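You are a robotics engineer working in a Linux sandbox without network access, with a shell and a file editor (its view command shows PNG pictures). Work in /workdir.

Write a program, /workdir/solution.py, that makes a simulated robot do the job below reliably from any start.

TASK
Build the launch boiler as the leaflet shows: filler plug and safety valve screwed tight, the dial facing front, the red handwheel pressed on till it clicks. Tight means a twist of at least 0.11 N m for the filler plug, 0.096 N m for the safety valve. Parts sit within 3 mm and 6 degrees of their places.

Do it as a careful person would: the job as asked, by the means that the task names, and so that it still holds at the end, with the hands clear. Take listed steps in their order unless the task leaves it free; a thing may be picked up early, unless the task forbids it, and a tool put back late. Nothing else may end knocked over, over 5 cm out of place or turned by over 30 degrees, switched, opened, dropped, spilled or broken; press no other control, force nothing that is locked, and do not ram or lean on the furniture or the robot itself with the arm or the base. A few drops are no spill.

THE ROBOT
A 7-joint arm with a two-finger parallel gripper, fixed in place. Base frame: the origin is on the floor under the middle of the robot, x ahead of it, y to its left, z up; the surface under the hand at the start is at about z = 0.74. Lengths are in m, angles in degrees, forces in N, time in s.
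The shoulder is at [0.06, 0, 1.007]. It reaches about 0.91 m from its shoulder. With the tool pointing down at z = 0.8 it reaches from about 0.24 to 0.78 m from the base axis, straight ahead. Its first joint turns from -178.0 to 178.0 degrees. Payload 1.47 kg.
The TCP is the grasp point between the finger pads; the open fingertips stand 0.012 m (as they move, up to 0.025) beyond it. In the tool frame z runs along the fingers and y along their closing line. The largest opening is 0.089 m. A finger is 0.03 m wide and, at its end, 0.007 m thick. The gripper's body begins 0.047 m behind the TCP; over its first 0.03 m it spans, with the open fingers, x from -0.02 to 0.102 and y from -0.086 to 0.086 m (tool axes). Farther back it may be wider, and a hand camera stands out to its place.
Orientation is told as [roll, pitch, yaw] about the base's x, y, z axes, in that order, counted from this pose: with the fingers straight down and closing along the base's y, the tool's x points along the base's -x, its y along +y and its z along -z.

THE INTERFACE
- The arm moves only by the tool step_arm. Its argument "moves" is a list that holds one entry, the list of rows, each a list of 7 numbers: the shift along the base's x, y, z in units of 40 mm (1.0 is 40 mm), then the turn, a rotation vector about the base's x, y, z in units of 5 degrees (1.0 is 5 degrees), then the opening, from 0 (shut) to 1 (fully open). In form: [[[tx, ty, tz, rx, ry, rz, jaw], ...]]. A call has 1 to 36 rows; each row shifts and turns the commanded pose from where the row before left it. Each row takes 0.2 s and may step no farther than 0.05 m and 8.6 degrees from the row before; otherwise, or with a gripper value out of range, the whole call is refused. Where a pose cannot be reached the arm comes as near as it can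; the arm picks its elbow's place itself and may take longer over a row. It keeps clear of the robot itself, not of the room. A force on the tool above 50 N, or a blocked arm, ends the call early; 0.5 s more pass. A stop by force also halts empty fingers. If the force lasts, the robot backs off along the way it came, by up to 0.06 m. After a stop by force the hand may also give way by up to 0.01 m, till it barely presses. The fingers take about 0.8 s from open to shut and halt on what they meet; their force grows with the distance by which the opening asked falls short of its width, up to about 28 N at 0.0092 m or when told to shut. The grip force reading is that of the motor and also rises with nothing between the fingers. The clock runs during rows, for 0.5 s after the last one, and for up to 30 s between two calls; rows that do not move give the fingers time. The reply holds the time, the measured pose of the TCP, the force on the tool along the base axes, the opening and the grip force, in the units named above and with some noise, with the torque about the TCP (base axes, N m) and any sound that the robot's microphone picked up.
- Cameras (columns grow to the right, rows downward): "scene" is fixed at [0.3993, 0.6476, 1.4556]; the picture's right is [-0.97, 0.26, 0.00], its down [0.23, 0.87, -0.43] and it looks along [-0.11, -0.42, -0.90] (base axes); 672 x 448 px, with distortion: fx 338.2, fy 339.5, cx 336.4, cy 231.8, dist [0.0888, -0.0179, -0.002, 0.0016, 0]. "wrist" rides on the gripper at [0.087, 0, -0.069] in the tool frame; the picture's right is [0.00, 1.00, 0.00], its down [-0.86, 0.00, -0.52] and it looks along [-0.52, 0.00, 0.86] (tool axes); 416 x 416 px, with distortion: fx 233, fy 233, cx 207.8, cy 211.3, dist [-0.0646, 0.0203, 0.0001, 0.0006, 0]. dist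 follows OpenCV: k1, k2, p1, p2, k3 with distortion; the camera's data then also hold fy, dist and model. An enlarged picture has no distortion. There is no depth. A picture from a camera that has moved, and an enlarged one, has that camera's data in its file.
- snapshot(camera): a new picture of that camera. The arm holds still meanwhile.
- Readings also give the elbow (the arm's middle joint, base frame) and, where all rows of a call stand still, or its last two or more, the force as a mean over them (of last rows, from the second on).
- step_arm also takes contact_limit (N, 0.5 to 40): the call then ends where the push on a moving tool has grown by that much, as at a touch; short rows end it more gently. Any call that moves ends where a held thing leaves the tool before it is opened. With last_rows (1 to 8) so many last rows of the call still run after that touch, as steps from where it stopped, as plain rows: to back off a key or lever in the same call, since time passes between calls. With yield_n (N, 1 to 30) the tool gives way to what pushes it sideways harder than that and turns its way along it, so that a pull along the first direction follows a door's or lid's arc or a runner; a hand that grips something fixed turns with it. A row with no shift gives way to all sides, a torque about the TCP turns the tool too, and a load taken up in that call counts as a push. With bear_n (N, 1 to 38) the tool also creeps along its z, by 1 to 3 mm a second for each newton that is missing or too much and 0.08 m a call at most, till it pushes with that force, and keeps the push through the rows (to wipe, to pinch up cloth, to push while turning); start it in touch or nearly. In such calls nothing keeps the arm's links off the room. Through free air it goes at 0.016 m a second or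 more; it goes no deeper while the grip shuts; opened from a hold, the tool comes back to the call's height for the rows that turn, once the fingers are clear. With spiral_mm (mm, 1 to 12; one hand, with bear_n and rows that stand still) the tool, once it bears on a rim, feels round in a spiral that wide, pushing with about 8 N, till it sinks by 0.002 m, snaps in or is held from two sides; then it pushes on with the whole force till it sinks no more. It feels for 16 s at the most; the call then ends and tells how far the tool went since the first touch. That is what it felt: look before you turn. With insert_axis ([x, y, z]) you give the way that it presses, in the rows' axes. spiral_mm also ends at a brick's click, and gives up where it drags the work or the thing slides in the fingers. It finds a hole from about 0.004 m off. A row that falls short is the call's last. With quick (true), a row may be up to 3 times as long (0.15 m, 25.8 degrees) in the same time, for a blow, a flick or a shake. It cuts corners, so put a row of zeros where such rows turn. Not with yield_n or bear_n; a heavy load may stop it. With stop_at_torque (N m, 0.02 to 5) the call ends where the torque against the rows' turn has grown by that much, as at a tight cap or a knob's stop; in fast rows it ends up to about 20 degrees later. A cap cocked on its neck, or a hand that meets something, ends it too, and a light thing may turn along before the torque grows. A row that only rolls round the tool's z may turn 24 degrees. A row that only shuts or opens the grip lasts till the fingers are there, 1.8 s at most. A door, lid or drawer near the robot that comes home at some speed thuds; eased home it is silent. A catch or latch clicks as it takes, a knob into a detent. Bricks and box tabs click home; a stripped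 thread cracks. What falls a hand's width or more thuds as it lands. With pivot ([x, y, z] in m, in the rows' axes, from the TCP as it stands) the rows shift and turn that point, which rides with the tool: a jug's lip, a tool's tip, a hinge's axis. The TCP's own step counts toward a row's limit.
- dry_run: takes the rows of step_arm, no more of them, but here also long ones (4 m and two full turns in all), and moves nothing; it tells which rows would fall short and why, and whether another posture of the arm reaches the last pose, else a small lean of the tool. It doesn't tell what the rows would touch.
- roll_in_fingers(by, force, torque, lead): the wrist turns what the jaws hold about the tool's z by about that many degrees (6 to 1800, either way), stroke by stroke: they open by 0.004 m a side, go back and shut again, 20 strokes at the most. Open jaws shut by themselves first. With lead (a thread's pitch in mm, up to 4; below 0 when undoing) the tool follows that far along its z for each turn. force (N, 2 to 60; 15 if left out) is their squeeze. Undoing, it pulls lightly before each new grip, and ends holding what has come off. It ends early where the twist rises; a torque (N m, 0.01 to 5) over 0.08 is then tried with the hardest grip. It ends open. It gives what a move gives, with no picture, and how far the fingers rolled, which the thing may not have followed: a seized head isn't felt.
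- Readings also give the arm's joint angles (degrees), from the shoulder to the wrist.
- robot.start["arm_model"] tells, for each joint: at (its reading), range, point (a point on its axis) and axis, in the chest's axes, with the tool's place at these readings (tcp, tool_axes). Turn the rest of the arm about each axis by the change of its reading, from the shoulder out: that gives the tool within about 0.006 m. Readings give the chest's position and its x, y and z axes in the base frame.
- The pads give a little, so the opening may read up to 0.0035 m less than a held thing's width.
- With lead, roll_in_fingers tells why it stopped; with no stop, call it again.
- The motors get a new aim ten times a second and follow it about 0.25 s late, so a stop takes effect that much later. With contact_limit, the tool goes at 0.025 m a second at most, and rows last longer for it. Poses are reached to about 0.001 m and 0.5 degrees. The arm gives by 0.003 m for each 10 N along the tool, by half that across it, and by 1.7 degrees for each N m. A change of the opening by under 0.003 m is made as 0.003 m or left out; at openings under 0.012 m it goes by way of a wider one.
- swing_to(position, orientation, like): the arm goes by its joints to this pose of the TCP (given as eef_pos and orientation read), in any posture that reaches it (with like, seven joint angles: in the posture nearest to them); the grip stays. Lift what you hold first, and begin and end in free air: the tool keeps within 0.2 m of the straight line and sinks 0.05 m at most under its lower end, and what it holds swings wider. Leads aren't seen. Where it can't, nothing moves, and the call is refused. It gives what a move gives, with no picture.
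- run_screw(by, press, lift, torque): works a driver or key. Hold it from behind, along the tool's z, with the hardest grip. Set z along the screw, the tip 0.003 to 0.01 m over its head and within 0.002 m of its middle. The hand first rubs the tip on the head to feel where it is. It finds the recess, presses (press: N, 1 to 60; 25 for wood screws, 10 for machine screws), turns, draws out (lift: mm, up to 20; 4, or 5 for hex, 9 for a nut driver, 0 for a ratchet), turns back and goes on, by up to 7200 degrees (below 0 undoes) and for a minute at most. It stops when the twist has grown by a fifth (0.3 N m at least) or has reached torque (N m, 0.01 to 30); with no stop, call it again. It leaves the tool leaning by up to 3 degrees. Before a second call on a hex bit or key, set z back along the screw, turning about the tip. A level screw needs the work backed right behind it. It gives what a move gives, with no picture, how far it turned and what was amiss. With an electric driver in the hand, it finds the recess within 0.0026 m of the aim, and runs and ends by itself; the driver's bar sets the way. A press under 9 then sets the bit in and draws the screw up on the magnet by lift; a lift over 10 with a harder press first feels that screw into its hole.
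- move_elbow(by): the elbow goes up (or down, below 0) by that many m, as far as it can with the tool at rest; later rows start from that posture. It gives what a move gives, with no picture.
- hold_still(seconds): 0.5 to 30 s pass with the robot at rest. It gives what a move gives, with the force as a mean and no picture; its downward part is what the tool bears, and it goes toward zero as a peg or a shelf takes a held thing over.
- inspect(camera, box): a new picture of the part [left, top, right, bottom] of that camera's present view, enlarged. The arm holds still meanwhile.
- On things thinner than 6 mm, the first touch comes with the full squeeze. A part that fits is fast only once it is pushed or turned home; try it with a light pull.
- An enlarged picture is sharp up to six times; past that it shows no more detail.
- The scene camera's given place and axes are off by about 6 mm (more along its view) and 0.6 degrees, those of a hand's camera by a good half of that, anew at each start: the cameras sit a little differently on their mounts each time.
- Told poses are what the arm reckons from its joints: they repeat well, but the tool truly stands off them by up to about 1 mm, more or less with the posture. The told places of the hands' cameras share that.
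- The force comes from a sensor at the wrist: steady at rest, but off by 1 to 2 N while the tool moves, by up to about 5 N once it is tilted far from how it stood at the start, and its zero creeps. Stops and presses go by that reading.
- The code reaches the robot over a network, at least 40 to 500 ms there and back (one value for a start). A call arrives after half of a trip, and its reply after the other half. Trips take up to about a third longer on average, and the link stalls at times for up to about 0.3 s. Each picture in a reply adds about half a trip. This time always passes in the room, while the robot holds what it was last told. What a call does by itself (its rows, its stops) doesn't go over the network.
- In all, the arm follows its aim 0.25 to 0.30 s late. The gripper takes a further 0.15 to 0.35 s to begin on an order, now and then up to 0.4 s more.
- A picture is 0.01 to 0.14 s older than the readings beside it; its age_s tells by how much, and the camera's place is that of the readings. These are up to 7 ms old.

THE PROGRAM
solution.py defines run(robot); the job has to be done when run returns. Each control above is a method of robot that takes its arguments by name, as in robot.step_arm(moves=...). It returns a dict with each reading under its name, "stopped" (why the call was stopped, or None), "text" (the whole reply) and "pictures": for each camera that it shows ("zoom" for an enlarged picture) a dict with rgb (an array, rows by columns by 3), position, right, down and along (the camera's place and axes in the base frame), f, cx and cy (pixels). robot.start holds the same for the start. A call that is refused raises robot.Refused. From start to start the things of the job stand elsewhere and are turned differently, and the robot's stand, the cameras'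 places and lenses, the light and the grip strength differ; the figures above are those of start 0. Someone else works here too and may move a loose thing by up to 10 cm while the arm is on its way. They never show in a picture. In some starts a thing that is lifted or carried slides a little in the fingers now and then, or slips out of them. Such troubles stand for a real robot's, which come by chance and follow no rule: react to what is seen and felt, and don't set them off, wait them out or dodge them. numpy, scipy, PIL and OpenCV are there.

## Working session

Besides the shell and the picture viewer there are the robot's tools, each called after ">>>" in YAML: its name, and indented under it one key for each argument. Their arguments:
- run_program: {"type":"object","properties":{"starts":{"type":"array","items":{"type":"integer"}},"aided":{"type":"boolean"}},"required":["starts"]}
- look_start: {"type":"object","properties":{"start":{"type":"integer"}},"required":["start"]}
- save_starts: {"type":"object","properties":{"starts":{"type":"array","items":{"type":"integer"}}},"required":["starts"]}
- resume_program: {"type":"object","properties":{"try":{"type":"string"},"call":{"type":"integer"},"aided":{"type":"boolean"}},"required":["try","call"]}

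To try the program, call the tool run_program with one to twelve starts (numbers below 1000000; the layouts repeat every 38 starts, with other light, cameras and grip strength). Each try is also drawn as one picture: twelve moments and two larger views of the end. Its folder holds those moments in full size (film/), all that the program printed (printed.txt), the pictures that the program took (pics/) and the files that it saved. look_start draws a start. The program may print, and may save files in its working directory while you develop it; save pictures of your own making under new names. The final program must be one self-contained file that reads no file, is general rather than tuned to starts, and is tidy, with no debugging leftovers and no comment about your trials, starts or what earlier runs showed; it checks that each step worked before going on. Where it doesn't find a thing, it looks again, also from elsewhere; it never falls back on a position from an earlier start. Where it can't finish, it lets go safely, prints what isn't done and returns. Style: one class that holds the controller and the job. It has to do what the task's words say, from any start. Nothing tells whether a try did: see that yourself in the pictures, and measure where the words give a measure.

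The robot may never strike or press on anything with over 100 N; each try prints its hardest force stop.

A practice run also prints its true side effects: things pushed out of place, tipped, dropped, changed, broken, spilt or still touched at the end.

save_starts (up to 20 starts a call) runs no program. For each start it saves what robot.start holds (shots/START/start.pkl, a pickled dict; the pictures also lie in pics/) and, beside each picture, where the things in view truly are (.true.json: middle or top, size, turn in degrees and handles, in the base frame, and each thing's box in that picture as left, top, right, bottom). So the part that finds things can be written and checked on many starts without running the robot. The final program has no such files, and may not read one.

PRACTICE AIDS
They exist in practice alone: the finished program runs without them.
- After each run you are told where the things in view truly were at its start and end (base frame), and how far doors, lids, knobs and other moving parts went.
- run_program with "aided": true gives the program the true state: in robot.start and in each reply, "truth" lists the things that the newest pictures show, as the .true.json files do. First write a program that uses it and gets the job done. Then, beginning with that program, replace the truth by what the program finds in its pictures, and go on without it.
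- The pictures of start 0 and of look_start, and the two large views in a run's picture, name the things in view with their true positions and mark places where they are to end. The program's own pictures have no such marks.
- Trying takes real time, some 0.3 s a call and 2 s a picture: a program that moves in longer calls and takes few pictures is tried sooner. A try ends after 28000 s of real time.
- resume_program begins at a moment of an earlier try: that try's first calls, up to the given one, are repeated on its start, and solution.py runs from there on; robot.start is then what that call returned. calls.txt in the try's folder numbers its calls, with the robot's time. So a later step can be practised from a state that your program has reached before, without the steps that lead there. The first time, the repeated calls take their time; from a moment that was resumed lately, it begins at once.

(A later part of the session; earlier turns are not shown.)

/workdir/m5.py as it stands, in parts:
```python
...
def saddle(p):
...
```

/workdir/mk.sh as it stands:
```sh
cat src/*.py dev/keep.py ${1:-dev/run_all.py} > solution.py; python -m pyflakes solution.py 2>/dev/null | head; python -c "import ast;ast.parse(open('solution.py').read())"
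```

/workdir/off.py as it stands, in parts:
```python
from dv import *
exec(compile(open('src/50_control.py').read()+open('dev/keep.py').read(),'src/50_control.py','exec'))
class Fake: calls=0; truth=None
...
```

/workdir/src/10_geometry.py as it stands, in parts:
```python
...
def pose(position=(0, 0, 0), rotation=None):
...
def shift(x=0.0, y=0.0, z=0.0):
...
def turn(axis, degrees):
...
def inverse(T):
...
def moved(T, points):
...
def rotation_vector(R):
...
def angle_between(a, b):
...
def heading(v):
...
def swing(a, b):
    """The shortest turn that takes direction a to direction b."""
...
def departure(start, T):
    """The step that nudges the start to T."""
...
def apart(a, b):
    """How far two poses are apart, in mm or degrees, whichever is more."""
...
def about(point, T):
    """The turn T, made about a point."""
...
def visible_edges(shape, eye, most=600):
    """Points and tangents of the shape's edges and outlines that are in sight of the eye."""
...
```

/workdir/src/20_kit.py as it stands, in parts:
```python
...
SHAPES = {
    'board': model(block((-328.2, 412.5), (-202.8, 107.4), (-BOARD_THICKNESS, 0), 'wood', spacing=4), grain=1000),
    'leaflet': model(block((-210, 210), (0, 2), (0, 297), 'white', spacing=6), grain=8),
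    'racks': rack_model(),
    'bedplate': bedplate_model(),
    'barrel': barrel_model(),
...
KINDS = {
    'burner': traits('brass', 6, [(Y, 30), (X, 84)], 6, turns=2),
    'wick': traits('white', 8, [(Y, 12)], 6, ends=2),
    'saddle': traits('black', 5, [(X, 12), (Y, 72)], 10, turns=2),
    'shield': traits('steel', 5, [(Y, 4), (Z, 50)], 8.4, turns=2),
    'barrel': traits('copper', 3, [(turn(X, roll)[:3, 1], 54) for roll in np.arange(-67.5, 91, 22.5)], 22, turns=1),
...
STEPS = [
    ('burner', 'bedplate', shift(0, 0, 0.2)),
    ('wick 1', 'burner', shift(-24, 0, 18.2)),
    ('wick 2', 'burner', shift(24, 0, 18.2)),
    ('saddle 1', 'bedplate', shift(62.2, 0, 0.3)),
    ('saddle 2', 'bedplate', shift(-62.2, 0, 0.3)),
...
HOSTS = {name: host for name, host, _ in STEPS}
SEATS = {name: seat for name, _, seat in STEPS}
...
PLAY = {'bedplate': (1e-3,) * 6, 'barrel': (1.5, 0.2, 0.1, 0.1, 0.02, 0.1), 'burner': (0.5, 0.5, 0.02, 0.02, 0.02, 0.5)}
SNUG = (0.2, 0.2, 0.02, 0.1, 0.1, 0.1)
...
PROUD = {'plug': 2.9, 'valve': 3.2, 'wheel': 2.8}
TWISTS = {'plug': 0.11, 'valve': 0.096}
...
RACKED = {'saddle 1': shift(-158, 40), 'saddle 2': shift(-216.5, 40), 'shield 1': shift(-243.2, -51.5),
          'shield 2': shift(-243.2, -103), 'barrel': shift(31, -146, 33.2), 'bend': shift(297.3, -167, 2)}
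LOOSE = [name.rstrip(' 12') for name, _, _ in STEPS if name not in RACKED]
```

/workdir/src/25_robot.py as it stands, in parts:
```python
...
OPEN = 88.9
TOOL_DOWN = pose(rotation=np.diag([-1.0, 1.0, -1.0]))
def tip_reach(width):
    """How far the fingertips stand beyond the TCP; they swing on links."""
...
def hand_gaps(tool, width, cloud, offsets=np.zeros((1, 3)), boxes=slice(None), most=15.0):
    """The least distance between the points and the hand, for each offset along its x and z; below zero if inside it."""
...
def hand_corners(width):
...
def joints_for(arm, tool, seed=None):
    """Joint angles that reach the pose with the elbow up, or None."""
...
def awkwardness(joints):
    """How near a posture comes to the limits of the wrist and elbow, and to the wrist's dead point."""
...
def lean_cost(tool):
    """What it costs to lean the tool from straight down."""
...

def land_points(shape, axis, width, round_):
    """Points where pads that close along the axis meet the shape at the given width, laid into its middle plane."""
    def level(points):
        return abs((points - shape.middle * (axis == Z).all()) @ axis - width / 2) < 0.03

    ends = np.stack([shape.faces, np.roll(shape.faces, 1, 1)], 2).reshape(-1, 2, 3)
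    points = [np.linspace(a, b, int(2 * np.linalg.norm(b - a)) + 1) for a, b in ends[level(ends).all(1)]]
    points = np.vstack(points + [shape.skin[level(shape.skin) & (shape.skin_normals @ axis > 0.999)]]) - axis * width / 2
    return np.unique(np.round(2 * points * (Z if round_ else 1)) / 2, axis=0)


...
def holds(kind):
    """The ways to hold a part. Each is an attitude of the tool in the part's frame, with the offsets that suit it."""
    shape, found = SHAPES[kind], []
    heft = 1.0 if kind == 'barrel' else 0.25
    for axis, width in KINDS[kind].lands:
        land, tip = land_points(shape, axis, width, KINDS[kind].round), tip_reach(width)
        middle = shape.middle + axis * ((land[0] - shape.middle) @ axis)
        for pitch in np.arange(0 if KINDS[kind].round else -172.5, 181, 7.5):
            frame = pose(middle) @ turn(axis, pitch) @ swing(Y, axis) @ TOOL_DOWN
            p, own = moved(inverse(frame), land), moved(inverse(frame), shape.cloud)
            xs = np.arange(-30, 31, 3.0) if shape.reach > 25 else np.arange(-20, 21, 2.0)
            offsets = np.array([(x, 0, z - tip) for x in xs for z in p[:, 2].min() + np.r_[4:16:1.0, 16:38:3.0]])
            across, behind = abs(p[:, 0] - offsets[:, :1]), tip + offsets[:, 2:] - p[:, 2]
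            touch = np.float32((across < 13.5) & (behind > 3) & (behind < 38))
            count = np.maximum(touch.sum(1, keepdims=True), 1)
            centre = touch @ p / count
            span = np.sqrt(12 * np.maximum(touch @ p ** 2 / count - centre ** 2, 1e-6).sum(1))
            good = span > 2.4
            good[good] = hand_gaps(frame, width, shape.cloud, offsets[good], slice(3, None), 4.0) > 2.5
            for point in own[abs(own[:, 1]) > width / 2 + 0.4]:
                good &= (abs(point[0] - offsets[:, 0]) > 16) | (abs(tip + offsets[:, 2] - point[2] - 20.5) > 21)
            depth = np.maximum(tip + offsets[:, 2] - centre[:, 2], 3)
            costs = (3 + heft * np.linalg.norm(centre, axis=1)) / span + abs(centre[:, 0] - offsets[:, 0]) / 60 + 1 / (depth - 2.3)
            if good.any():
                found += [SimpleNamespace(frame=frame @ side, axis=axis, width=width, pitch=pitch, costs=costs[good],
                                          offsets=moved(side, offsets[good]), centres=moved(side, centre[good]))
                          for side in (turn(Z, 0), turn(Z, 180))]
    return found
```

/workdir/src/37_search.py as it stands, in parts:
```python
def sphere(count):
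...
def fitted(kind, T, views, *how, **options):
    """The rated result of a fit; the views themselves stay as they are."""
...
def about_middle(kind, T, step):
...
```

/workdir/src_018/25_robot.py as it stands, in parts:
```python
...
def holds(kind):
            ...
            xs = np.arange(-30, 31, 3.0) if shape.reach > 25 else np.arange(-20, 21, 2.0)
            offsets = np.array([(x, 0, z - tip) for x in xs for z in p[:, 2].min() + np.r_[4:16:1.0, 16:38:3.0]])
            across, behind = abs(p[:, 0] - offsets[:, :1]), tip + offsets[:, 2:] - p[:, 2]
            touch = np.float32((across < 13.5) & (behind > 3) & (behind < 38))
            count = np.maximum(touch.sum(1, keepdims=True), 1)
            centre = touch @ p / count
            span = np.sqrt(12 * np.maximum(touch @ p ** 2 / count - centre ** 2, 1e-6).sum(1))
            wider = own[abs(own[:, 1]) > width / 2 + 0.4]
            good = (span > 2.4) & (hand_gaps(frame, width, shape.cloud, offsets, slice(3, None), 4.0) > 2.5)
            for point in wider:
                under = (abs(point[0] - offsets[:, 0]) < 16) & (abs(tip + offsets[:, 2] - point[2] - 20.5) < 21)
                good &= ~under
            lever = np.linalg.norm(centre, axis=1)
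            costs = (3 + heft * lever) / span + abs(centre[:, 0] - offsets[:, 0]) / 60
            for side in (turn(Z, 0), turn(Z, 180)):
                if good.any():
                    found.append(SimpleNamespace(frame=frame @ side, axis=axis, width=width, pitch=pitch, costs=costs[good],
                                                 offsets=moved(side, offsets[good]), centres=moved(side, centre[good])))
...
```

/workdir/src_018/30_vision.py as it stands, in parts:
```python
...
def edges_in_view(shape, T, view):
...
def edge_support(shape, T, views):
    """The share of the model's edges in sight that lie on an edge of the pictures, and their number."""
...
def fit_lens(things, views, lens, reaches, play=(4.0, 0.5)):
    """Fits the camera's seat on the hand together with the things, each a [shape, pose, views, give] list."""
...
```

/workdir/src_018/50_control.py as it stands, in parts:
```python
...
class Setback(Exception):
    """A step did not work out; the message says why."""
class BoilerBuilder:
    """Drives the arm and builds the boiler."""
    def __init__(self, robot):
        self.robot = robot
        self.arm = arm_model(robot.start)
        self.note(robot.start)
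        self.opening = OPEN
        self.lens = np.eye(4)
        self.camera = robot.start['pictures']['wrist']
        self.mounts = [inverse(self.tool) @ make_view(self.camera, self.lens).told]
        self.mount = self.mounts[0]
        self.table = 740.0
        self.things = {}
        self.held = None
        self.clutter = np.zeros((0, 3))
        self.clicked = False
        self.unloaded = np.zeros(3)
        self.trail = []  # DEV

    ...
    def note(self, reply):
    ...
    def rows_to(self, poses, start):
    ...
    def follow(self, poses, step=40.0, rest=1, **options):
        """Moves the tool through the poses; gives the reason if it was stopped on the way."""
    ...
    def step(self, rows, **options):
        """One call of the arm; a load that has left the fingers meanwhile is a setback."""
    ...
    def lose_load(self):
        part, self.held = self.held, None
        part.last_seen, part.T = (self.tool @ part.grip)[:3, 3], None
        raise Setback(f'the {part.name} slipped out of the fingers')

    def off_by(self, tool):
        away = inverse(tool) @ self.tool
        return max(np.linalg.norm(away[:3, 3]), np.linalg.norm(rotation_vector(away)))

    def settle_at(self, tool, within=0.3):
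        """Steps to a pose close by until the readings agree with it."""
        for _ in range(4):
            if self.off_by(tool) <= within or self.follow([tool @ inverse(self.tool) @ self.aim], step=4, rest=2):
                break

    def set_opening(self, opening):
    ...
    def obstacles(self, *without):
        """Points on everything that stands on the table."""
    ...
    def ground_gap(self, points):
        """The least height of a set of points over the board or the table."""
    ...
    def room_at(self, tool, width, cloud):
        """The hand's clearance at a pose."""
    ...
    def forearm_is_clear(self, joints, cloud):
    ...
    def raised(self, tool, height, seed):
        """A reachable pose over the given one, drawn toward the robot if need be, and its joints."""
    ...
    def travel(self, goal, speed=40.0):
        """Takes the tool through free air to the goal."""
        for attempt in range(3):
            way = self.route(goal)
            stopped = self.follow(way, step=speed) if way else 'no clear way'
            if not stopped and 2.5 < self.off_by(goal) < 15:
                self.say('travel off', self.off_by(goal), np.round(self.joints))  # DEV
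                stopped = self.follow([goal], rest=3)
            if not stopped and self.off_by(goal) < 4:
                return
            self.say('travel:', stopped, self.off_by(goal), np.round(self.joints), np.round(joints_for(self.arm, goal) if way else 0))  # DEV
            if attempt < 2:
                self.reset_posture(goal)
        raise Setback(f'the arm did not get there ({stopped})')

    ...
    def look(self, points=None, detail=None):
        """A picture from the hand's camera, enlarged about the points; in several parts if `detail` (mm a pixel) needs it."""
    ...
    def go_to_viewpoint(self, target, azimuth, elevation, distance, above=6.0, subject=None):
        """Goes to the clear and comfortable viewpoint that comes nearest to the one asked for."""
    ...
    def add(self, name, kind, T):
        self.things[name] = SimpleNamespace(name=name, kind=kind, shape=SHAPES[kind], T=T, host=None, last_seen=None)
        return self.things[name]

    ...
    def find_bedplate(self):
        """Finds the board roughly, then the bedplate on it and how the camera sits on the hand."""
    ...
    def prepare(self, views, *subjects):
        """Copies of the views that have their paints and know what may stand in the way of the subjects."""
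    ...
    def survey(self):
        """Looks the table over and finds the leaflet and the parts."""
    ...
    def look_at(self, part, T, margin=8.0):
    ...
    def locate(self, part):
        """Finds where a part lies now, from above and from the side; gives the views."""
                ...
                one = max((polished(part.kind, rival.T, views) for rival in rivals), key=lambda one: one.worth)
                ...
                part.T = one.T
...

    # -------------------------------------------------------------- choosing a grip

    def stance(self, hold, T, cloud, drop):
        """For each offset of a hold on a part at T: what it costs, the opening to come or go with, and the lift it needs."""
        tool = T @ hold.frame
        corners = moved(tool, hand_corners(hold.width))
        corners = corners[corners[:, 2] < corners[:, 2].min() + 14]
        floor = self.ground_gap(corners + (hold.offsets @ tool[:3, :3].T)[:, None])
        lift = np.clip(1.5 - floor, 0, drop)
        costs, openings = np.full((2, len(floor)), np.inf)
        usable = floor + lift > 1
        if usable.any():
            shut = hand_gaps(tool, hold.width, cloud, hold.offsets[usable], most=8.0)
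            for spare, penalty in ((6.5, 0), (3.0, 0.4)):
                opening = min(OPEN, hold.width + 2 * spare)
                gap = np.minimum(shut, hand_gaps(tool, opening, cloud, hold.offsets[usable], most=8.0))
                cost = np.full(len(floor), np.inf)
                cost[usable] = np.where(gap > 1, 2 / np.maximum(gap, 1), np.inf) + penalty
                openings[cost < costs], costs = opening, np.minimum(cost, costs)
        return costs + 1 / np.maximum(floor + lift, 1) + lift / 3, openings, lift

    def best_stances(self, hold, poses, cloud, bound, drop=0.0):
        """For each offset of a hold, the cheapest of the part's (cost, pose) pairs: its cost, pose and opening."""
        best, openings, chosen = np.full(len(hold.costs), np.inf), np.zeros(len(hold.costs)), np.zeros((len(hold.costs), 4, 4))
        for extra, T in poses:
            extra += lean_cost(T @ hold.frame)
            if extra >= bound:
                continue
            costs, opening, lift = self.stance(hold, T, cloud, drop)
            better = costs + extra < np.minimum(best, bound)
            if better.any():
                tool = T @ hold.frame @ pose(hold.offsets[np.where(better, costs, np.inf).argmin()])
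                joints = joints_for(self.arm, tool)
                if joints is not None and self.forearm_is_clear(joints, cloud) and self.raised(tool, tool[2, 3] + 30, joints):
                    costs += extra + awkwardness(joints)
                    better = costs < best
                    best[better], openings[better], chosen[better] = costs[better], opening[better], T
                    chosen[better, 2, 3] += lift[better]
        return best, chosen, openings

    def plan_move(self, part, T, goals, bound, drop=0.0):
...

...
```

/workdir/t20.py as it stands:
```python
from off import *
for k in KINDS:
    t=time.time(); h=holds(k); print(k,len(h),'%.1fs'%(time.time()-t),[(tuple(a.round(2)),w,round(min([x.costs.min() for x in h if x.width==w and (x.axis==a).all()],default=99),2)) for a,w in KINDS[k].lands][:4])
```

```bash
cd /workdir && python - <<'E'
def sub(f,a,b):
    s=open(f).read(); assert s.count(a)==1,(f,a,s.count(a)); open(f,'w').write(s.replace(a,b))
r='src/25_robot.py'
sub(r,'''            good = span > 2.4
            good[good] = hand_gaps(frame, width, shape.cloud, offsets[good], slice(3, None), 4.0) > 2.5
''','''            good = (span > 2.4) & (hand_gaps(frame, width, shape.cloud, offsets, slice(3, None), 4.0) > 2.5)
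''')
sub(r,'''def land_points(shape, axis, width, round_):
    """Points where pads that close along the axis meet the shape at the given width, laid into its middle plane."""
    def level(points):
        return abs((points - shape.middle * (axis == Z).all()) @ axis - width / 2) < 0.03

    ends = np.stack([shape.faces, np.roll(shape.faces, 1, 1)], 2).reshape(-1, 2, 3)
    points = [np.linspace(a, b, int(2 * np.linalg.norm(b - a)) + 1) for a, b in ends[level(ends).all(1)]]
    points = np.vstack(points + [shape.skin[level(shape.skin) & (shape.skin_normals @ axis > 0.999)]]) - axis * width / 2
    return np.unique(np.round(2 * points * (Z if round_ else 1)) / 2, axis=0)
''','''def land_points(kind, axis, width):
    """Points midway between two pads that close on a part along the axis at the given width, where they touch it."""
    shape = SHAPES[kind]
    level = width if kind == 'shield' and axis[2] else width / 2
    ends = np.stack([shape.faces, np.roll(shape.faces, 1, 1)], 2).reshape(-1, 2, 3)
    points = [np.linspace(a, b, int(2 * np.linalg.norm(b - a)) + 1) for a, b in ends[(abs(ends @ axis - level) < 0.03).all(1)]]
    points.append(shape.skin[(abs(shape.skin @ axis - level) < 0.03) & (shape.skin_normals @ axis > 0.999)])
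    points = (np.vstack(points) - axis * width / 2) * (Z if KINDS[kind].round else 1)
    return np.unique(np.round(2 * points) / 2, axis=0)
''')
sub(r,"land_points(shape, axis, width, KINDS[kind].round)","land_points(kind, axis, width)")

c='src/50_control.py'
s=open(c).read()
head=s[:s.index('    # -------------------------------------------------------------- choosing a grip')]
def hs(a,b):
    global head
    assert head.count(a)==1,a; head=head.replace(a,b)
hs('''        self.clicked = False
''','''        self.clicked = False
        self.shaken = False
''')
hs('''        part, self.held = self.held, None
''','''        part, self.held, self.shaken = self.held, None, True
''')
hs('''    def off_by(self, tool):
        away = inverse(tool) @ self.tool
        return max(np.linalg.norm(away[:3, 3]), np.linalg.norm(rotation_vector(away)))

''','')
hs("if self.off_by(tool) <= within or","if apart(tool, self.tool) <= within or")
hs('''            if not stopped and 2.5 < self.off_by(goal) < 15:
                self.say('travel off', self.off_by(goal), np.round(self.joints))  # DEV
                stopped = self.follow([goal], rest=3)
            if not stopped and self.off_by(goal) < 4:
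                return
            self.say('travel:', stopped, self.off_by(goal), np.round(self.joints), np.round(joints_for(self.arm, goal) if way else 0))  # DEV
''','''            if not stopped and 4 < apart(goal, self.tool) < 15:
                stopped = self.follow([goal], rest=3)
            if not stopped and apart(goal, self.tool) < 5:
                return
            self.say('travel:', stopped, '%.1f' % apart(goal, self.tool), np.round(self.joints), np.round(joints_for(self.arm, goal) if way else 0))  # DEV
''')
hs("raise Setback(f'the arm did not get there ({stopped})')","raise Setback(f'the arm did not get there: {stopped or \"it fell short\"}')")
hs('''        self.things[name] = SimpleNamespace(name=name, kind=kind, shape=SHAPES[kind], T=T, host=None, last_seen=None)
''','''        self.things[name] = SimpleNamespace(name=name, kind=kind, shape=SHAPES[kind], T=T, last_seen=None, host=None,
                                            done=False, tries=0, tried_holds=Counter())
''')
tail='''    # -------------------------------------------------------------- choosing a grip

    def stance(self, hold, T, cloud, drop):
        """For each offset of a hold on a part at T: what it costs, the opening to come or go with, and the lift it needs."""
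        tool = T @ hold.frame
        corners = moved(tool, hand_corners(hold.width))
        corners = corners[corners[:, 2] < corners[:, 2].min() + 14]
        floor = self.ground_gap(corners + (hold.offsets @ tool[:3, :3].T)[:, None])
        lift = np.clip(1.5 - floor, 0, drop)
        costs, openings = np.full((2, len(floor)), np.inf)
        usable = floor + lift > -0.1
        if usable.any():
            shut = hand_gaps(tool, hold.width, cloud, hold.offsets[usable], most=8.0)
            for spare, penalty in ((6.5, 0), (3.0, 0.4)):
                opening = min(OPEN, hold.width + 2 * spare)
                gap = np.minimum(shut, hand_gaps(tool, opening, cloud, hold.offsets[usable], most=8.0))
                cost = np.full(len(floor), np.inf)
                cost[usable] = np.where(gap > 1, 2 / np.maximum(gap, 1), np.inf) + penalty
                openings[cost < costs], costs = opening, np.minimum(cost, costs)
        return costs + 1 / np.maximum(floor + lift, 0.5) + lift / 3, openings, lift

    def posture_cost(self, tool, cloud):
        """What it costs the arm to stand at a pose, from which it must be able to draw back and to rise."""
        joints = joints_for(self.arm, tool)
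        if joints is None or not self.forearm_is_clear(joints, cloud) or not self.raised(tool, tool[2, 3] + 30, joints):
            return np.inf
        return max(awkwardness(joints), awkwardness(joints_for(self.arm, tool @ shift(z=-45), joints)))

    def best_stances(self, hold, poses, cloud, bound, drop=0.0):
        """For each offset of a hold, the cheapest of the part's (cost, pose) pairs: its cost, pose and opening."""
        best, openings, chosen = np.full(len(hold.costs), np.inf), np.zeros(len(hold.costs)), np.zeros((len(hold.costs), 4, 4))
        for extra, T in poses:
            extra += lean_cost(T @ hold.frame)
            if extra >= bound:
                continue
            costs, opening, lift = self.stance(hold, T, cloud, drop)
            better = costs + extra < np.minimum(best, bound)
            if better.any():
                costs += extra + self.posture_cost(T @ hold.frame @ pose(hold.offsets[np.where(better, costs, np.inf).argmin()]), cloud)
                better = costs < best
                best[better], openings[better], chosen[better] = costs[better], opening[better], T
                chosen[better, 2, 3] += lift[better]
        return best, chosen, openings

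    def plan_move(self, part, T, goals, bound, drop=0.0):
        """The cheapest grip that takes the part from T to one of the (cost, pose) pairs which goals(hold) gives."""
        traits, cloud = KINDS[part.kind], self.obstacles(part)
        T = shift(z=max(0, -self.ground_gap(moved(T, part.shape.cloud)))) @ T
        if traits.round and abs(T[2, 2]) < 0.95:
            T = T @ turn(Z, heading(T[2, :2]))
        starts = [(0, about_middle(part.kind, T, flip) @ spin) for flip in traits.flips
                  for spin in (traits.turns if traits.round else traits.turns[:1])]
        hopes = [(hold.costs.min() + min(lean_cost(start @ hold.frame) for _, start in starts)
                  + min((cost + lean_cost(goal @ hold.frame) for cost, goal in goals(hold)), default=np.inf), hold)
                 for hold in holds(part.kind)]
        plan = None
        for hope, hold in sorted(hopes, key=lambda one: one[0]):
            if hope + 0.7 >= bound:
                break
            taking, start, opening = self.best_stances(hold, starts, cloud, bound)
            taking += part.tried_holds[hold.width, hold.pitch]
            if taking.min() < bound:
                leaving, goal, release = self.best_stances(hold, goals(hold), cloud, bound - taking.min(), drop)
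                k = (hold.costs + taking + leaving).argmin()
                if hold.costs[k] + taking[k] + leaving[k] < bound:
                    bound = hold.costs[k] + taking[k] + leaving[k]
                    plan = SimpleNamespace(cost=bound, start=start[k], goal=goal[k], opening=opening[k], release=release[k],
                                           width=hold.width, grip=inverse(hold.frame @ pose(hold.offsets[k])), pitch=hold.pitch,
                                           contact=hold.centres[k] - hold.offsets[k], spin=None)
        return plan

    def free_spots(self, part, count):
        """Places on the board with room to put a part down, best first."""
        board = self.things['board']
        spots = moved(board.T, [(x, y, 0) for x in range(-300, 400, 10) for y in range(-180, 90, 10)])
        cloud = self.obstacles(part)
        room = cKDTree(cloud[:, :2]).query(spots[:, :2])[0]
        tall = cKDTree(cloud[cloud[:, 2] > board.T[2, 3] + 25, :2]).query(spots[:, :2])[0]
        costs = 40 / np.maximum(room - 0.7 * part.shape.reach, 1) + 80 / np.maximum(tall, 1) \\
            + abs(np.linalg.norm(spots[:, :2], axis=1) - 500) / 150
        chosen = []
        for _ in range(count):
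            chosen.append(spots[costs.argmin()])
            costs[np.linalg.norm(spots - chosen[-1], axis=1) < 90] = np.inf
        return chosen

    def resting(self, part, spot, attitude):
        """The pose of a part that is turned so and touches the ground at the spot."""
        T = attitude @ pose(-part.shape.middle)
        return pose(spot - Z * moved(T, part.shape.cloud)[:, 2].min()) @ T

    def has_room(self, part, T):
        """Whether no other part is in the way of a part at the pose."""
        others = self.obstacles(part, self.things['racks'], self.things['bedplate'])
        return cKDTree(moved(T, part.shape.cloud)).query(others, distance_upper_bound=5)[0].min() > 1

    def plan(self, part):
        """A move into the part's seat if there is one; else one that stands it up, or lays it down handier."""
        plan = self.plan_final(part, part.T, 7) or self.plan_standing(part, part.T)
        return plan or self.plan_final(part, part.T, 12) or self.plan_lying(part)

    def plan_final(self, part, T, bound):
        seat = self.seat(part)
        goals = [(0, seat @ spin) for spin in KINDS[part.kind].turns]
        plan = self.plan_move(part, T, lambda hold: goals, bound)
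        if plan is not None:
            plan.spin = inverse(seat) @ plan.goal
        return plan

    def plan_standing(self, part, T):
        """A move that stands the part on the board or in its holder; a shield is leaned on end against a saddle."""
        shape, board = part.shape, self.things['board'].T
        if part.kind in ('barrel', 'bend', 'shield'):
            places = [board @ RACKED[part.name] @ spin for spin in KINDS[part.kind].turns]
            if part.kind == 'shield':
                places = [self.things['bedplate'].T @ turn(Z, side) @ shift(92, 0, 0.7) @ turn(Y, -20) @ turn(Z, face)
                          @ shift(25, 0, 50) @ turn(Y, -90) @ about(shape.middle, turn(Y, end))
                          for side in (0, 180) for face in (90, -90) for end in (0, 180)]
            places = [(0, place) for place in places if self.has_room(part, place)]
            if any(apart(place, T) < 10 for _, place in places):
                return None
            return self.plan_move(part, T, lambda hold: places, 12)
        base = shape.cloud[shape.cloud[:, 2] < shape.low[2] + 0.1, :2].max(0).min()
        lean = 0.45 * heading((shape.middle[2] - shape.low[2], base))
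        if lean < 7 and part.kind != 'saddle':
            return None
        spots = self.free_spots(part, 2)

        @lru_cache(None)
        def goals(axis, sign):
            return [(rank / 3 + share / 2, self.resting(part, spot, turn(Z, yaw) @ turn(axis, -sign * lean * share)))
                    for rank, spot in enumerate(spots) for share in (0, 1)[:1 + abs(sign)] for yaw in range(0, 360, 30)]
        return self.plan_move(part, T, lambda hold: goals(tuple(hold.axis), int(np.sign(hold.pitch))), 10, 5.0)

    def plan_lying(self, part):
        """A move that lays the part down in the open, so that it can be taken on from there."""
        up = part.T[2, :3]
        attitude = swing(np.eye(3)[abs(up).argmax()] * np.sign(up[abs(up).argmax()]), Z)
        if KINDS[part.kind].round:
            attitude = turn(Y, 90)
        elif part.kind == 'barrel':
            attitude = turn(X, 48 * np.sign(up[1]))
        elif attitude[2, 2] < -0.5:
            attitude = turn(KINDS[part.kind].lands[0][0], 90)
        for spot in self.free_spots(part, 3):
            for yaw in (180, 90, -90, 135, -135, 0, 45, -45):
                T = self.resting(part, spot, turn(Z, heading(spot) + yaw - heading(attitude[:3, 2])) @ attitude)
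                goals = [(0, T), (0, about_middle(part.kind, T, turn(Z, 180)))][:1 + KINDS[part.kind].round]
                plan = self.has_room(part, T) and self.plan_move(part, part.T, lambda hold: goals, 12, 3.0)
                if plan and (self.plan_final(part, T, 7) or self.plan_standing(part, T)):
                    return plan
        raise Setback(f'there is no grip for the {part.name}')

    # -------------------------------------------------------------- handling

    def reach_for(self, part, plan, views):
        """Looks at a part once more from just over it, and puts the open fingers round it."""
        tool = plan.start @ inverse(plan.grip)
        own = moved(inverse(tool), moved(plan.start, part.shape.cloud))
        back = shift(z=np.clip(own[:, 2].min() - tip_reach(plan.opening) - 10, -70, -25))
        self.set_opening(plan.opening)
        self.travel(tool @ back)
        last = self.prepare([self.look_at(part, part.T)], part)
        one = fitted(part.kind, part.T, last + views, (2, 1.2, 0.7, 0.5), (2, 2, 2, 3, 3, 3))
        support = edge_support(part.shape, one.T, last)[0]
        self.say('hover', self.where(one.T), 's%.2f last %.2f' % (one.support, support))  # DEV
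        if support < 0.35:
            part.T, part.last_seen = None, tool[:3, 3]
            raise Setback(f'the {part.name} is no longer there')
        tool, part.T = one.T @ inverse(part.T) @ tool, one.T @ inverse(part.T) @ plan.start
        self.follow([tool @ back], step=10, rest=0)
        if self.follow([tool @ shift(z=-8)], step=4, rest=0, contact_limit=4) or self.follow([tool], step=1.5, contact_limit=4):
            if apart(tool, self.tool) > 2.5:
                self.follow([self.tool @ back], step=10)
                raise Setback(f'the fingers met something on the way to the {part.name}')
        self.settle_at(tool, 0.5)

    def pick(self, part, plan, views):
        """Takes a part as planned and lifts it clear."""
        self.reach_for(part, plan, views)
        x, _, z = moved(inverse(self.tool) @ part.T @ inverse(plan.grip), plan.contact) - plan.contact
        self.set_opening(plan.width - 12)
        self.say('grip', 'w%.1f of %.1f' % (self.width, plan.width), self.reply['grasp_force'], self.force, np.round((x, z), 1))  # DEV
        if abs(self.width - plan.width) > 2:
            self.let_go(plan.opening)
            raise Setback(f'the fingers missed the {part.name}')
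        part.grip, part.contact, part.room, self.held = shift(x, 0, z) @ plan.grip, plan.contact, plan.opening, part
        out = part.T[:3, 2] if part.T[2, 2] > 0.99 else Z
        if self.follow([pose(out * 14) @ self.aim], step=3, rest=0, contact_limit=18):
            self.let_go(plan.opening)
            raise Setback(f'the {part.name} did not come free')
        above = self.raised(self.aim, self.aim[2, 3] + 25, self.joints)
        if above is not None:
            self.follow([above[0]], step=10, rest=0)
        self.mishap(part)  # DEV

    def let_go(self, opening):
        """Opens the fingers and draws them away."""
        if self.held is not None:
            self.held.T, self.held = self.tool @ self.held.grip, None
        self.set_opening(opening)
        self.follow([self.aim @ shift(z=-12)], step=4, rest=0)
        self.follow([self.aim @ shift(z=-28)], step=12)

    def check_grip(self, part):
        """Sees how the held part sits between the fingers, where it may have slid down or tipped; gives the view."""
        view = self.look_at(part, self.tool @ part.grip, 12)
        T, own = self.tool @ part.grip, self.prepare([view], part)
        pads = self.tool @ pose(part.contact) @ turn(Y, heading(-self.tool[2, [2, 0]]))

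        def merit(one):
            slide = departure(pads, one.T @ inverse(T) @ pads)
            return one.support - 0.008 * np.linalg.norm(slide[:3]) - 0.015 * max(0, np.degrees(np.linalg.norm(slide[3:])) - 1.5)

        guesses = [(y, z, 0, (0.3, 0.7, 0.3 + z / 3, 1, 0.5, 1)) for y in (0, -0.8, 0.8) for z in (0, 4, 8)]
        guesses += [(0, z, pitch, (1, 0.7, 4, 1, 10, 1)) for z in (0, 6) for pitch in (0, -12, 12)]
        one = max((fitted(part.kind, pads @ shift(0, y, z) @ turn(Y, pitch) @ inverse(pads) @ T, own,
                          (4, 2.5, 1.5, 1, 0.7, 0.5)[0 if give[4] > 1 else 2:], give, pads) for y, z, pitch, give in guesses), key=merit)
        self.say('in hand s%.2f' % one.support, self.where(inverse(pads) @ one.T @ inverse(T) @ pads, 1))  # DEV
        if one.support < 0.35:
            raise Setback(f'the {part.name} has turned in the fingers')
        part.grip = inverse(self.tool) @ one.T
        return view

    def height_over(self, goal):
        return (self.tool @ self.held.grip - goal)[2, 3]

    def lower(self, goal, entry, push=5.0):
        """Lowers the held part toward its goal, giving way to what it touches, until it bears; it is rocked where it sticks."""
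        rocking = [turn(axis, angle) for axis in (Z, X, Y) for angle in (0.8, -1.6, 0.8)]
        stalls, last = 0, np.inf
        for _ in range(40):
            force, away = self.force - self.unloaded, (self.tool @ self.held.grip - goal)[:3, 3]
            bearing = force[2] > 0.55 * push
            stalls, last = (stalls + 1) * (bearing and away[2] > last - 0.25), away[2]
            self.trail.append('%.1f,%.1f,%.1f:%.1f,%.1f,%.1f' % (*away, *force))  # DEV
            if away[2] < -4 or bearing and away[2] < min(2.2, entry / 2.5) or stalls > 1 and not rocking:
                break
            free = np.linalg.norm(force) < 1 and away[2] > entry - 1
            aside = -away[:2].clip(-1.5, 1.5) if free else (force[:2] / 4).clip(-0.6, 0.6)
            down = np.clip((push - force[2]) / 2.2, -1, 2) + free * (away[2] > entry + 4)
            rock = goal @ rocking.pop(0) @ inverse(goal) if stalls > 1 else np.eye(4)
            self.follow([shift(*aside, -down) @ rock @ self.aim], step=1.6, rest=2)
        self.say('lower', *self.trail); self.trail.clear()  # DEV

    def weigh(self):
        """Notes the force on the tool at rest and out of touch."""
        self.follow([self.aim], rest=2)
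        self.unloaded = self.force

    def bear_down(self, force, rows=8, **options):
        self.step(self.rows_to([self.aim] * rows, self.aim), bear_n=force, insert_axis=[0, 0, -1], **options)

    def ease(self):
        """Takes the load off the tool."""
        force = self.force - self.unloaded
        if np.linalg.norm(force) > 1.5:
            self.follow([pose((force - Z * min(1.0, force[2])) / (6, 6, 3)) @ self.aim], step=1.6, rest=2)

    def set_down(self, goal, opening):
        """Puts the held part down at a pose other than its seat."""
        part = self.held
        self.travel(shift(z=25 + KINDS[part.kind].entry) @ goal @ inverse(part.grip), 25)
        try:
            self.check_grip(part)
        except Setback as setback:
            print(setback)
        self.follow([shift(z=18) @ goal @ inverse(part.grip)], step=4, contact_limit=4)
        self.weigh()
        self.lower(goal, 9, 3.0)
        self.ease()
        self.let_go(opening)
        if part.kind in LOOSE and part.T[2, 2] > 0.9:
            middle = moved(part.T, part.shape.middle)
            upright = swing(part.T[:3, 2], Z) @ pose(rotation=part.T[:3, :3])
            part.T = self.resting(part, (*middle[:2], moved(part.T, part.shape.cloud)[:, 2].min()), upright)

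    # -------------------------------------------------------------- setting parts in

    def hosts(self, part):
        """What a part sits on."""
        return [self.things[name] for name in (HOSTS[part.name], 'separator top')[:1 + (part.kind == 'bend')]]

    def seat(self, part):
        """The pose in which a part is set in: the bend spans two unions, and screws and wheel stand proud at first."""
        hosts = self.hosts(part)
        T = hosts[0].T @ SEATS[part.name]
        if part.kind == 'bend':
            near, far = moved(T, (-20, 0, 0)), moved(hosts[1].T, (0, 0, 17))
            return pose((*(near + far)[:2] / 2, T[2, 3])) @ turn(Z, heading(far - near))
        return T @ shift(z=PROUD.get(part.kind, 0))

    def carry_along(self, thing, T):
        """Gives a thing a new pose, and takes along what is built on it."""
        change, thing.T = T @ inverse(thing.T), T
        for other in self.things.values():
            if other.host == thing.name:
                self.carry_along(other, change @ other.T)

    def sight_assembly(self, views, *subjects):
        """Fits what is built to the views, so that its poses are as the arm finds them from here; tells whether it was seen."""
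        bedplate, barrel = self.things['bedplate'], self.things['barrel']
        built = list({thing.name: thing for thing in (bedplate, barrel, *subjects) if thing is bedplate or thing.host}.values())
        things = [[thing.shape, thing.T, self.prepare(views, thing), PLAY.get(thing.kind, SNUG)] for thing in built]
        lens = fit_lens(things, [view for thing in things for view in thing[2]], self.lens, (4, 2.5, 1.5, 1, 0.7, 0.5), (1.0, 0.1))
        supports, counts = np.transpose([edge_support(*thing[:3]) for thing in things])
        change = views[0].told @ self.lens @ inverse(views[0].told @ lens)
        middle = subjects[0].T[:3, 3]
        change = pose(moved(change, middle)) @ turn(Z, rotation_vector(change)[2]) @ pose(-middle)
        self.say('assembly', (moved(change, middle) - middle).round(1), 'yaw %.2f' % rotation_vector(change)[2], *['%s %s s%.2f n%d' % (b.name, (departure(b.T, t[1])[:3]).round(1), s, n) for b, t, s, n in zip(built, things, supports, counts)])  # DEV
        if counts.sum() < 100 or supports @ counts < 0.4 * counts.sum():
            return False
        for thing, (_, T, _, _) in zip(built, things):
            self.carry_along(thing, change @ T)
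        return True

    def sight_round(self, point, *subjects, views=()):
        """Looks at the assembly round a point from where the hand is, and corrects the poses of what is built."""
        if not self.sight_assembly([*views, self.look(point + 130 * sphere(20) * (1, 1, 0.3), None if views else 0.45)], *subjects):
            raise Setback('the boiler was not made out')

    def hover(self, part, plan):
        """Brings the held part just over its seat and aims by sight; gives the seat."""
        above = shift(z=KINDS[part.kind].entry + 12)
        for attempt in range(3):
            tool = above @ self.seat(part) @ plan.spin @ inverse(part.grip)
            if attempt and apart(tool, self.aim) < 3:
                break
            self.travel(tool, 25)
            view = self.check_grip(part)
            try:
                self.sight_round(self.seat(part)[:3, 3], *self.hosts(part), views=[view])
            except Setback:
                if part.kind != 'barrel':
                    raise
        goal = self.seat(part) @ plan.spin
        if self.room_at(goal @ inverse(part.grip), plan.release, self.obstacles()) < -0.5:
            raise Setback(f'the {part.name} has slid too far in the fingers')
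        self.settle_at(above @ goal @ inverse(part.grip), 0.6)
        return goal

    def set_in(self, part, plan):
        """Takes the held part to its seat, works it in and lets it go."""
        entry = KINDS[part.kind].entry
        self.clicked = False
        for attempt in range(4):
            goal = self.hover(part, plan)
            self.weigh()
            self.lower(goal, entry)
            if attempt > 1 and self.height_over(goal) > entry - 2:
                self.bear_down(8, 3, spiral_mm=2.5)
                self.lower(goal, entry)
            away = (self.tool @ part.grip - goal)[:3, 3]
            entered = -3 < away[2] < (max(2, entry - 2.5) if attempt else max(2, entry / 2.5)) and np.linalg.norm(away[:2]) < 3.5
            self.say('seated' if entered else 'STUCK', self.where(inverse(goal) @ self.tool @ part.grip, 1), self.force - self.unloaded)  # DEV
            self.ease()
            if entered:
                self.let_go(plan.release)
                part.T = goal
                return
            self.follow([shift(z=entry + 12 - self.height_over(goal)) @ self.tool], step=3)
        raise Setback(f'the {part.name} did not go in')

    def sits(self, part, T, view):
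        """Whether the view shows a part at the pose; None if too little of that place is in sight."""
        own = self.prepare([view], part)
        give = (1.5 if part.kind == 'barrel' else 0.5, 0.5, 2, 2, 2, 30 if KINDS[part.kind].round else 2)
        guesses = [np.eye(4), shift(z=4)] + [about(part.shape.middle, turn(axis, angle)) @ shift(z=3)
                                             for axis in (X, Y) for angle in (6, -6)]
        fits = [fitted(part.kind, T @ guess, own, (2.5, 1.5, 1, 0.7, 0.5), give) for guess in guesses]
        one = max(fits, key=lambda one: one.support - 0.02 * self.misfit(part, T, one.T))
        count = len(edges_in_view(part.shape, T, own[0])[0])
        self.say('sits', part.name, self.where(inverse(T) @ one.T, 1), 's%.2f n%d' % (one.support, count))  # DEV
        if count < 0.25 * len(visible_edges(part.shape, moved(inverse(T), view.T[:3, 3]))[0]):
            return None
        return one.support > 0.45 and self.misfit(part, T, one.T) < 2.2

    def misfit(self, part, place, T):
        """How far a pose is from a place, in mm or in steps of two degrees; a round part may be turned at will."""
        turned = np.linalg.norm(rotation_vector(inverse(place) @ T))
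        angle = angle_between(place[:3, 2], T[:3, 2]) if KINDS[part.kind].round else turned
        return max(np.linalg.norm(moved(place, part.shape.middle) - moved(T, part.shape.middle)), angle / 2)

    def nearest_place(self, part):
        """The pose in its seat that comes nearest to the part's own."""
        traits, seat = KINDS[part.kind], self.seat(part)
        return min((about_middle(part.kind, seat @ spin, flip) for spin in traits.turns for flip in traits.flips),
                   key=lambda place: apart(place, part.T))

    def check_seat(self, part):
        """Makes sure by sight that a part is in its seat, and counts it as built."""
        host = self.hosts(part)[0]
        for azimuth in (45, -45, 0):
            middle = moved(part.T, part.shape.middle)
            self.go_to_viewpoint(middle, heading(middle) + azimuth, 50, 170 + part.shape.reach, subject=part)
            self.sight_round(middle, host)
            place = self.nearest_place(part)
            if self.sits(part, place, self.look_at(part, place)):
                part.T, part.host = place, host.name
                return
        raise Setback(f'the {part.name} does not sit in its place')

    def come_down_on(self, part, height, width):
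        """Brings the fingertips, opened to the width, straight down to 4 mm over a height on a part that is set in."""
        top = inverse(part.T) @ self.seat(part) @ shift(z=height + tip_reach(width))
        grips = [top @ turn(Z, angle) @ TOOL_DOWN for angle in range(0, 360, 30)]
        postures = [(joints_for(self.arm, part.T @ grip), grip) for grip in grips]
        grip = min(postures, key=lambda one: np.inf if one[0] is None else abs(one[0][6] + 60))[1]
        self.set_opening(width + 10 * (part.kind in TWISTS))
        self.travel(shift(z=40) @ part.T @ grip)
        self.sight_round(part.T[:3, 3], *self.hosts(part))
        if self.follow([shift(z=4) @ part.T @ grip], step=4, contact_limit=4):
            self.follow([shift(z=30) @ self.tool], step=10)
            raise Setback(f'the fingers met something on the way to the {part.name}')
        return part.T @ grip

    def tighten(self, part):
        """Screws a part that stands in its bush down until it takes well over the twist that is asked for."""
        width, height = {'plug': (22, 11), 'valve': (16, 9)}[part.kind]
        tool = self.come_down_on(part, height, width)
        self.settle_at(tool)
        try:
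            self.note(self.robot.roll_in_fingers(by=1500, torque=1.45 * TWISTS[part.kind], lead=1.0))
        except self.robot.Refused as refusal:
            raise Setback(f'the arm refused to turn the {part.name}: {refusal}')
        stopped = self.reply['stopped'] or ''
        self.say('roll', self.where(inverse(tool) @ self.tool, 1), self.joints[6], stopped, self.reply.get('fingers rolled'), self.reply['text'].partition('heard')[2])  # DEV
        self.let_go(width + 10)
        if 'torque asked' not in stopped:
            raise Setback(f'the {part.name} did not come tight')

    def press_home(self, part):
        """Presses the wheel down with the fingertips, harder each time, until it clicks."""
        tool = self.come_down_on(part, part.shape.high[2], 8)
        self.settle_at(shift(z=4) @ tool)
        self.weigh()
        self.follow([shift(z=-6) @ tool], step=1, contact_limit=3)
        self.say('touch', (self.tool - tool)[:3, 3].round(1), self.force - self.unloaded)  # DEV
        for force in (14, 21, 28, 36):
            if not self.clicked and (self.tool - tool)[2, 3] > -6:
                self.bear_down(force, 6)
                self.say('press', force, (self.tool - tool)[:3, 3].round(1), self.force - self.unloaded, self.clicked)  # DEV
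        self.follow([shift(z=8) @ self.tool], step=2, rest=0)
        self.follow([shift(z=35) @ self.aim], step=12)
        if not self.clicked:
            raise Setback(f'the {part.name} did not click')

    # -------------------------------------------------------------- the job as a whole

    def advance(self, part):
        """Takes a part one move nearer to being built in."""
        self.tag = part.name  # DEV
        views = self.locate(part)
        if self.misfit(part, self.nearest_place(part), part.T) > 2.2 + PROUD.get(part.kind, 0):
            plan = self.plan(part)
            self.say('plan', part.name, 'via' if plan.spin is None else 'final', 'cost %.1f pitch %.0f w%.0f open %.0f/%.0f' % (plan.cost, plan.pitch, plan.width, plan.opening, plan.release), 'tip', moved(inverse(plan.grip), Z * tip_reach(plan.width)).round(1), 'lean %.0f %.0f' % tuple(angle_between((T @ inverse(plan.grip))[:3, 2], -Z) for T in (plan.start, plan.goal)))  # DEV
            part.tried_holds[plan.width, plan.pitch] += 0.4
            self.pick(part, plan, views)
            if plan.spin is None:
                self.set_down(plan.goal, plan.release)
                return
            self.set_in(part, plan)
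        self.check_seat(part)
        if part.kind in TWISTS:
            self.tighten(part)
        elif part.kind == 'wheel':
            self.press_home(part)
        part.T, part.done = shift(z=-PROUD.get(part.kind, 0)) @ part.T, True
        self.checkpoint(part.name)  # DEV

    def review(self):
        """Looks the boiler over from several sides, and takes parts that are plainly not in their places as loose again."""
        self.tag = 'review'  # DEV
        bedplate = self.things['bedplate']
        verdicts = {part.name: [] for part in self.things.values() if part.done}
        for azimuth in (45, -45, 0):
            middle = moved(bedplate.T, (30, 0, 60))
            self.go_to_viewpoint(middle, heading(middle) + azimuth, 50, 300)
            self.sight_round(middle, bedplate)
            for name, seen in verdicts.items():
                if not any(seen):
                    seen.append(self.sits(self.things[name], self.things[name].T, self.look_at(self.things[name], self.things[name].T)))
            if all(any(seen) for seen in verdicts.values()):
                break
        for name, seen in verdicts.items():
            if not any(seen) and seen.count(False) > 1:
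                print(f'the {name} seems to be out of its place')
                self.things[name].done, self.things[name].host = False, None
        self.shaken = False

    def unfinished(self):
        return [name for name, _, _ in STEPS if name not in self.things or not self.things[name].done]

    def build(self):
        """Works through the leaflet's steps, trying each again after a setback, and looks the result over."""
        self.tag = 'cal'  # DEV
        self.find_bedplate()
        self.tag = 'sweep'  # DEV
        self.survey()
        while self.unfinished():
            part = self.things[self.unfinished()[0]]
            part.tries += 1
            if part.tries > 14:
                raise Setback(f'the {part.name} could not be put in its place')
            try:
                if self.held is not None:
                    self.set_down(self.held.T, self.held.room)
                if not self.shaken:
                    part.host = None
                    self.advance(part)
                if self.shaken or not self.unfinished():
                    self.review()
            except Setback as setback:
                print(setback)

    def finish(self):
        """Lets go of what is still held, takes the hand clear and tells what is not done."""
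        try:
            if self.held is not None:
                self.set_down(self.held.T, self.held.room)
        except Setback as setback:
            print(setback)
        try:
            if self.held is not None:
                self.follow([shift(z=self.table - self.tool[2, 3]) @ self.tool], step=4, contact_limit=3)
                self.let_go(self.held.room)
            clear = self.raised(self.tool, self.table + 320, self.joints)
            if clear is not None:
                self.follow([clear[0]], step=20)
        except Setback as setback:
            print(setback)
        print('not done: ' + ', '.join(self.unfinished()) if self.unfinished() else 'the boiler is built')
'''
open(c,'w').write(head+tail)
E
cat > dev/keep.py <<'E'

    def keep(self, view, picture):
        import pickle
        p = dict(picture); p['rgb'] = cv2.imencode('.jpg', p['rgb'].clip(0, 255).astype(np.uint8), [cv2.IMWRITE_JPEG_QUALITY, 96, cv2.IMWRITE_JPEG_SAMPLING_FACTOR, cv2.IMWRITE_JPEG_SAMPLING_FACTOR_444])[1].ravel()
        self.kept = getattr(self, 'kept', -1) + 1
        pickle.dump(dict(picture=p, n=self.kept, tool=view.tool, width=view.width, tag=getattr(self, 'tag', ''), lens=self.lens, mount=self.mount, time=self.reply['time'],
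                         truth=self.robot.truth, things={n: t.T for n, t in self.things.items()}, held=self.held and (self.held.name, self.held.grip)), open('log.pkl', 'ab'))

    def mishap(self, part):
        plan = getattr(self, 'drops', {}).get(part.name)
        if plan:
            plan.pop(0)(self, part)

    def dump(self, **more):
        import pickle
        pickle.dump(dict(lens=self.lens, mount=self.mount, table=self.table, wood=getattr(self, 'wood', None), things={n: t.T for n, t in self.things.items()}, start={k: v for k, v in self.robot.start.items() if k != 'pictures'}, **more), open('log.pkl', 'ab'))

    def say(self, *what):
        print('[%d %.0fs p%d]' % (self.robot.calls, self.reply['time'], getattr(self, 'kept', 0)), *what)

    def where(self, T, raw=False):
        if not raw: T = inverse(self.things['board'].T) @ T
        v = rotation_vector(T)
        return '(%.1f %.1f %.1f | %.1f %.1f %.1f)' % (*T[:3, 3], *(v if raw else (angle_between(T[:3, 2], Z), heading(T[:3, 2]), heading(T[:3, 0]))))

    def checkpoint(self, name):
        import pickle, time
        pickle.dump(dict(checkpoint=name, call=self.robot.calls, state=dict(wood=self.wood)), open('log.pkl', 'ab'))
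        self.say('== done', name, 'cpu %.0f' % time.process_time())


class Counted:
    def __init__(self, robot): self._r = robot; self.calls = 0; self.truth = None; self.start = robot.start; self.Refused = robot.Refused
    def __getattr__(self, name):
        f = getattr(self._r, name)
        def call(**k):
            self.calls += 1
            r = f(**k)
            if 'truth' in r: self.truth = r['truth']
            return r
        return call


def logged(robot, job):
    import contextlib, traceback
    np.set_printoptions(precision=2, suppress=True, linewidth=200)
    b = BoilerBuilder(Counted(robot))
    with open('log.txt', 'w', buffering=1) as f, contextlib.redirect_stdout(f):
        try:
            job(b)
        except Setback as setback:
            print(setback)
        except Exception:
            print('CRASH ' + traceback.format_exc()[-700:])
        b.dump()
        b.finish()
    print('; '.join('%s x%d' % (l.strip(), n) if n > 1 else l.strip() for l, n in Counter(l for l in open('log.txt') if l[0] != '[' and l[:4] != 'lens').items()), b.robot.calls)
E
cat > dev/run_all.py <<'E'


def run(robot):
    logged(robot, BoilerBuilder.build)
E
sh mk.sh; python t20.py 2>&1 | sed 's/np.float64//g; s/[()]//g'
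```

```text
burner 192 0.3s [0.0, 1.0, 0.0, 30, 0.16, 1.0, 0.0, 0.0, 84, 0.16]
wick 50 0.0s [0.0, 1.0, 0.0, 12, 0.25]
saddle 192 0.5s [1.0, 0.0, 0.0, 12, 0.23, 0.0, 1.0, 0.0, 72, 0.14]
shield 192 0.4s [0.0, 1.0, 0.0, 4, 0.21, 0.0, 0.0, 1.0, 50, 0.15]
barrel 350 3.0s [0.0, 0.38, -0.92, 54, 0.85, 0.0, 0.71, -0.71, 54, 0.38, 0.0, 0.92, -0.38, 54, 0.42, 0.0, 1.0, 0.0, 54, 0.44]
plug 50 0.0s [0.0, 1.0, 0.0, 22, 0.38]
valve 86 0.1s [0.0, 1.0, 0.0, 15.2, 0.44, 0.0, 1.0, 0.0, 11.8, 0.75]
dome 50 0.0s [0.0, 1.0, 0.0, 30, 0.35]
dial 192 0.2s [0.0, 1.0, 0.0, 12.2, 0.24, 1.0, 0.0, 0.0, 30, 0.59]
wheel 50 0.0s [0.0, 1.0, 0.0, 31.6, 0.5]
separator 50 0.0s [0.0, 1.0, 0.0, 36, 0.16]
separator top 78 0.2s [0.0, 1.0, 0.0, 16, 0.84, 0.0, 1.0, 0.0, 38, 0.72]
bend 192 0.2s [0.0, 1.0, 0.0, 6, 0.28, 1.0, 0.0, 0.0, 46, 0.45]
funnel 42 0.1s [0.0, 1.0, 0.0, 22.4, 0.15]
funnel top 50 0.0s [0.0, 1.0, 0.0, 30, 0.59]
```

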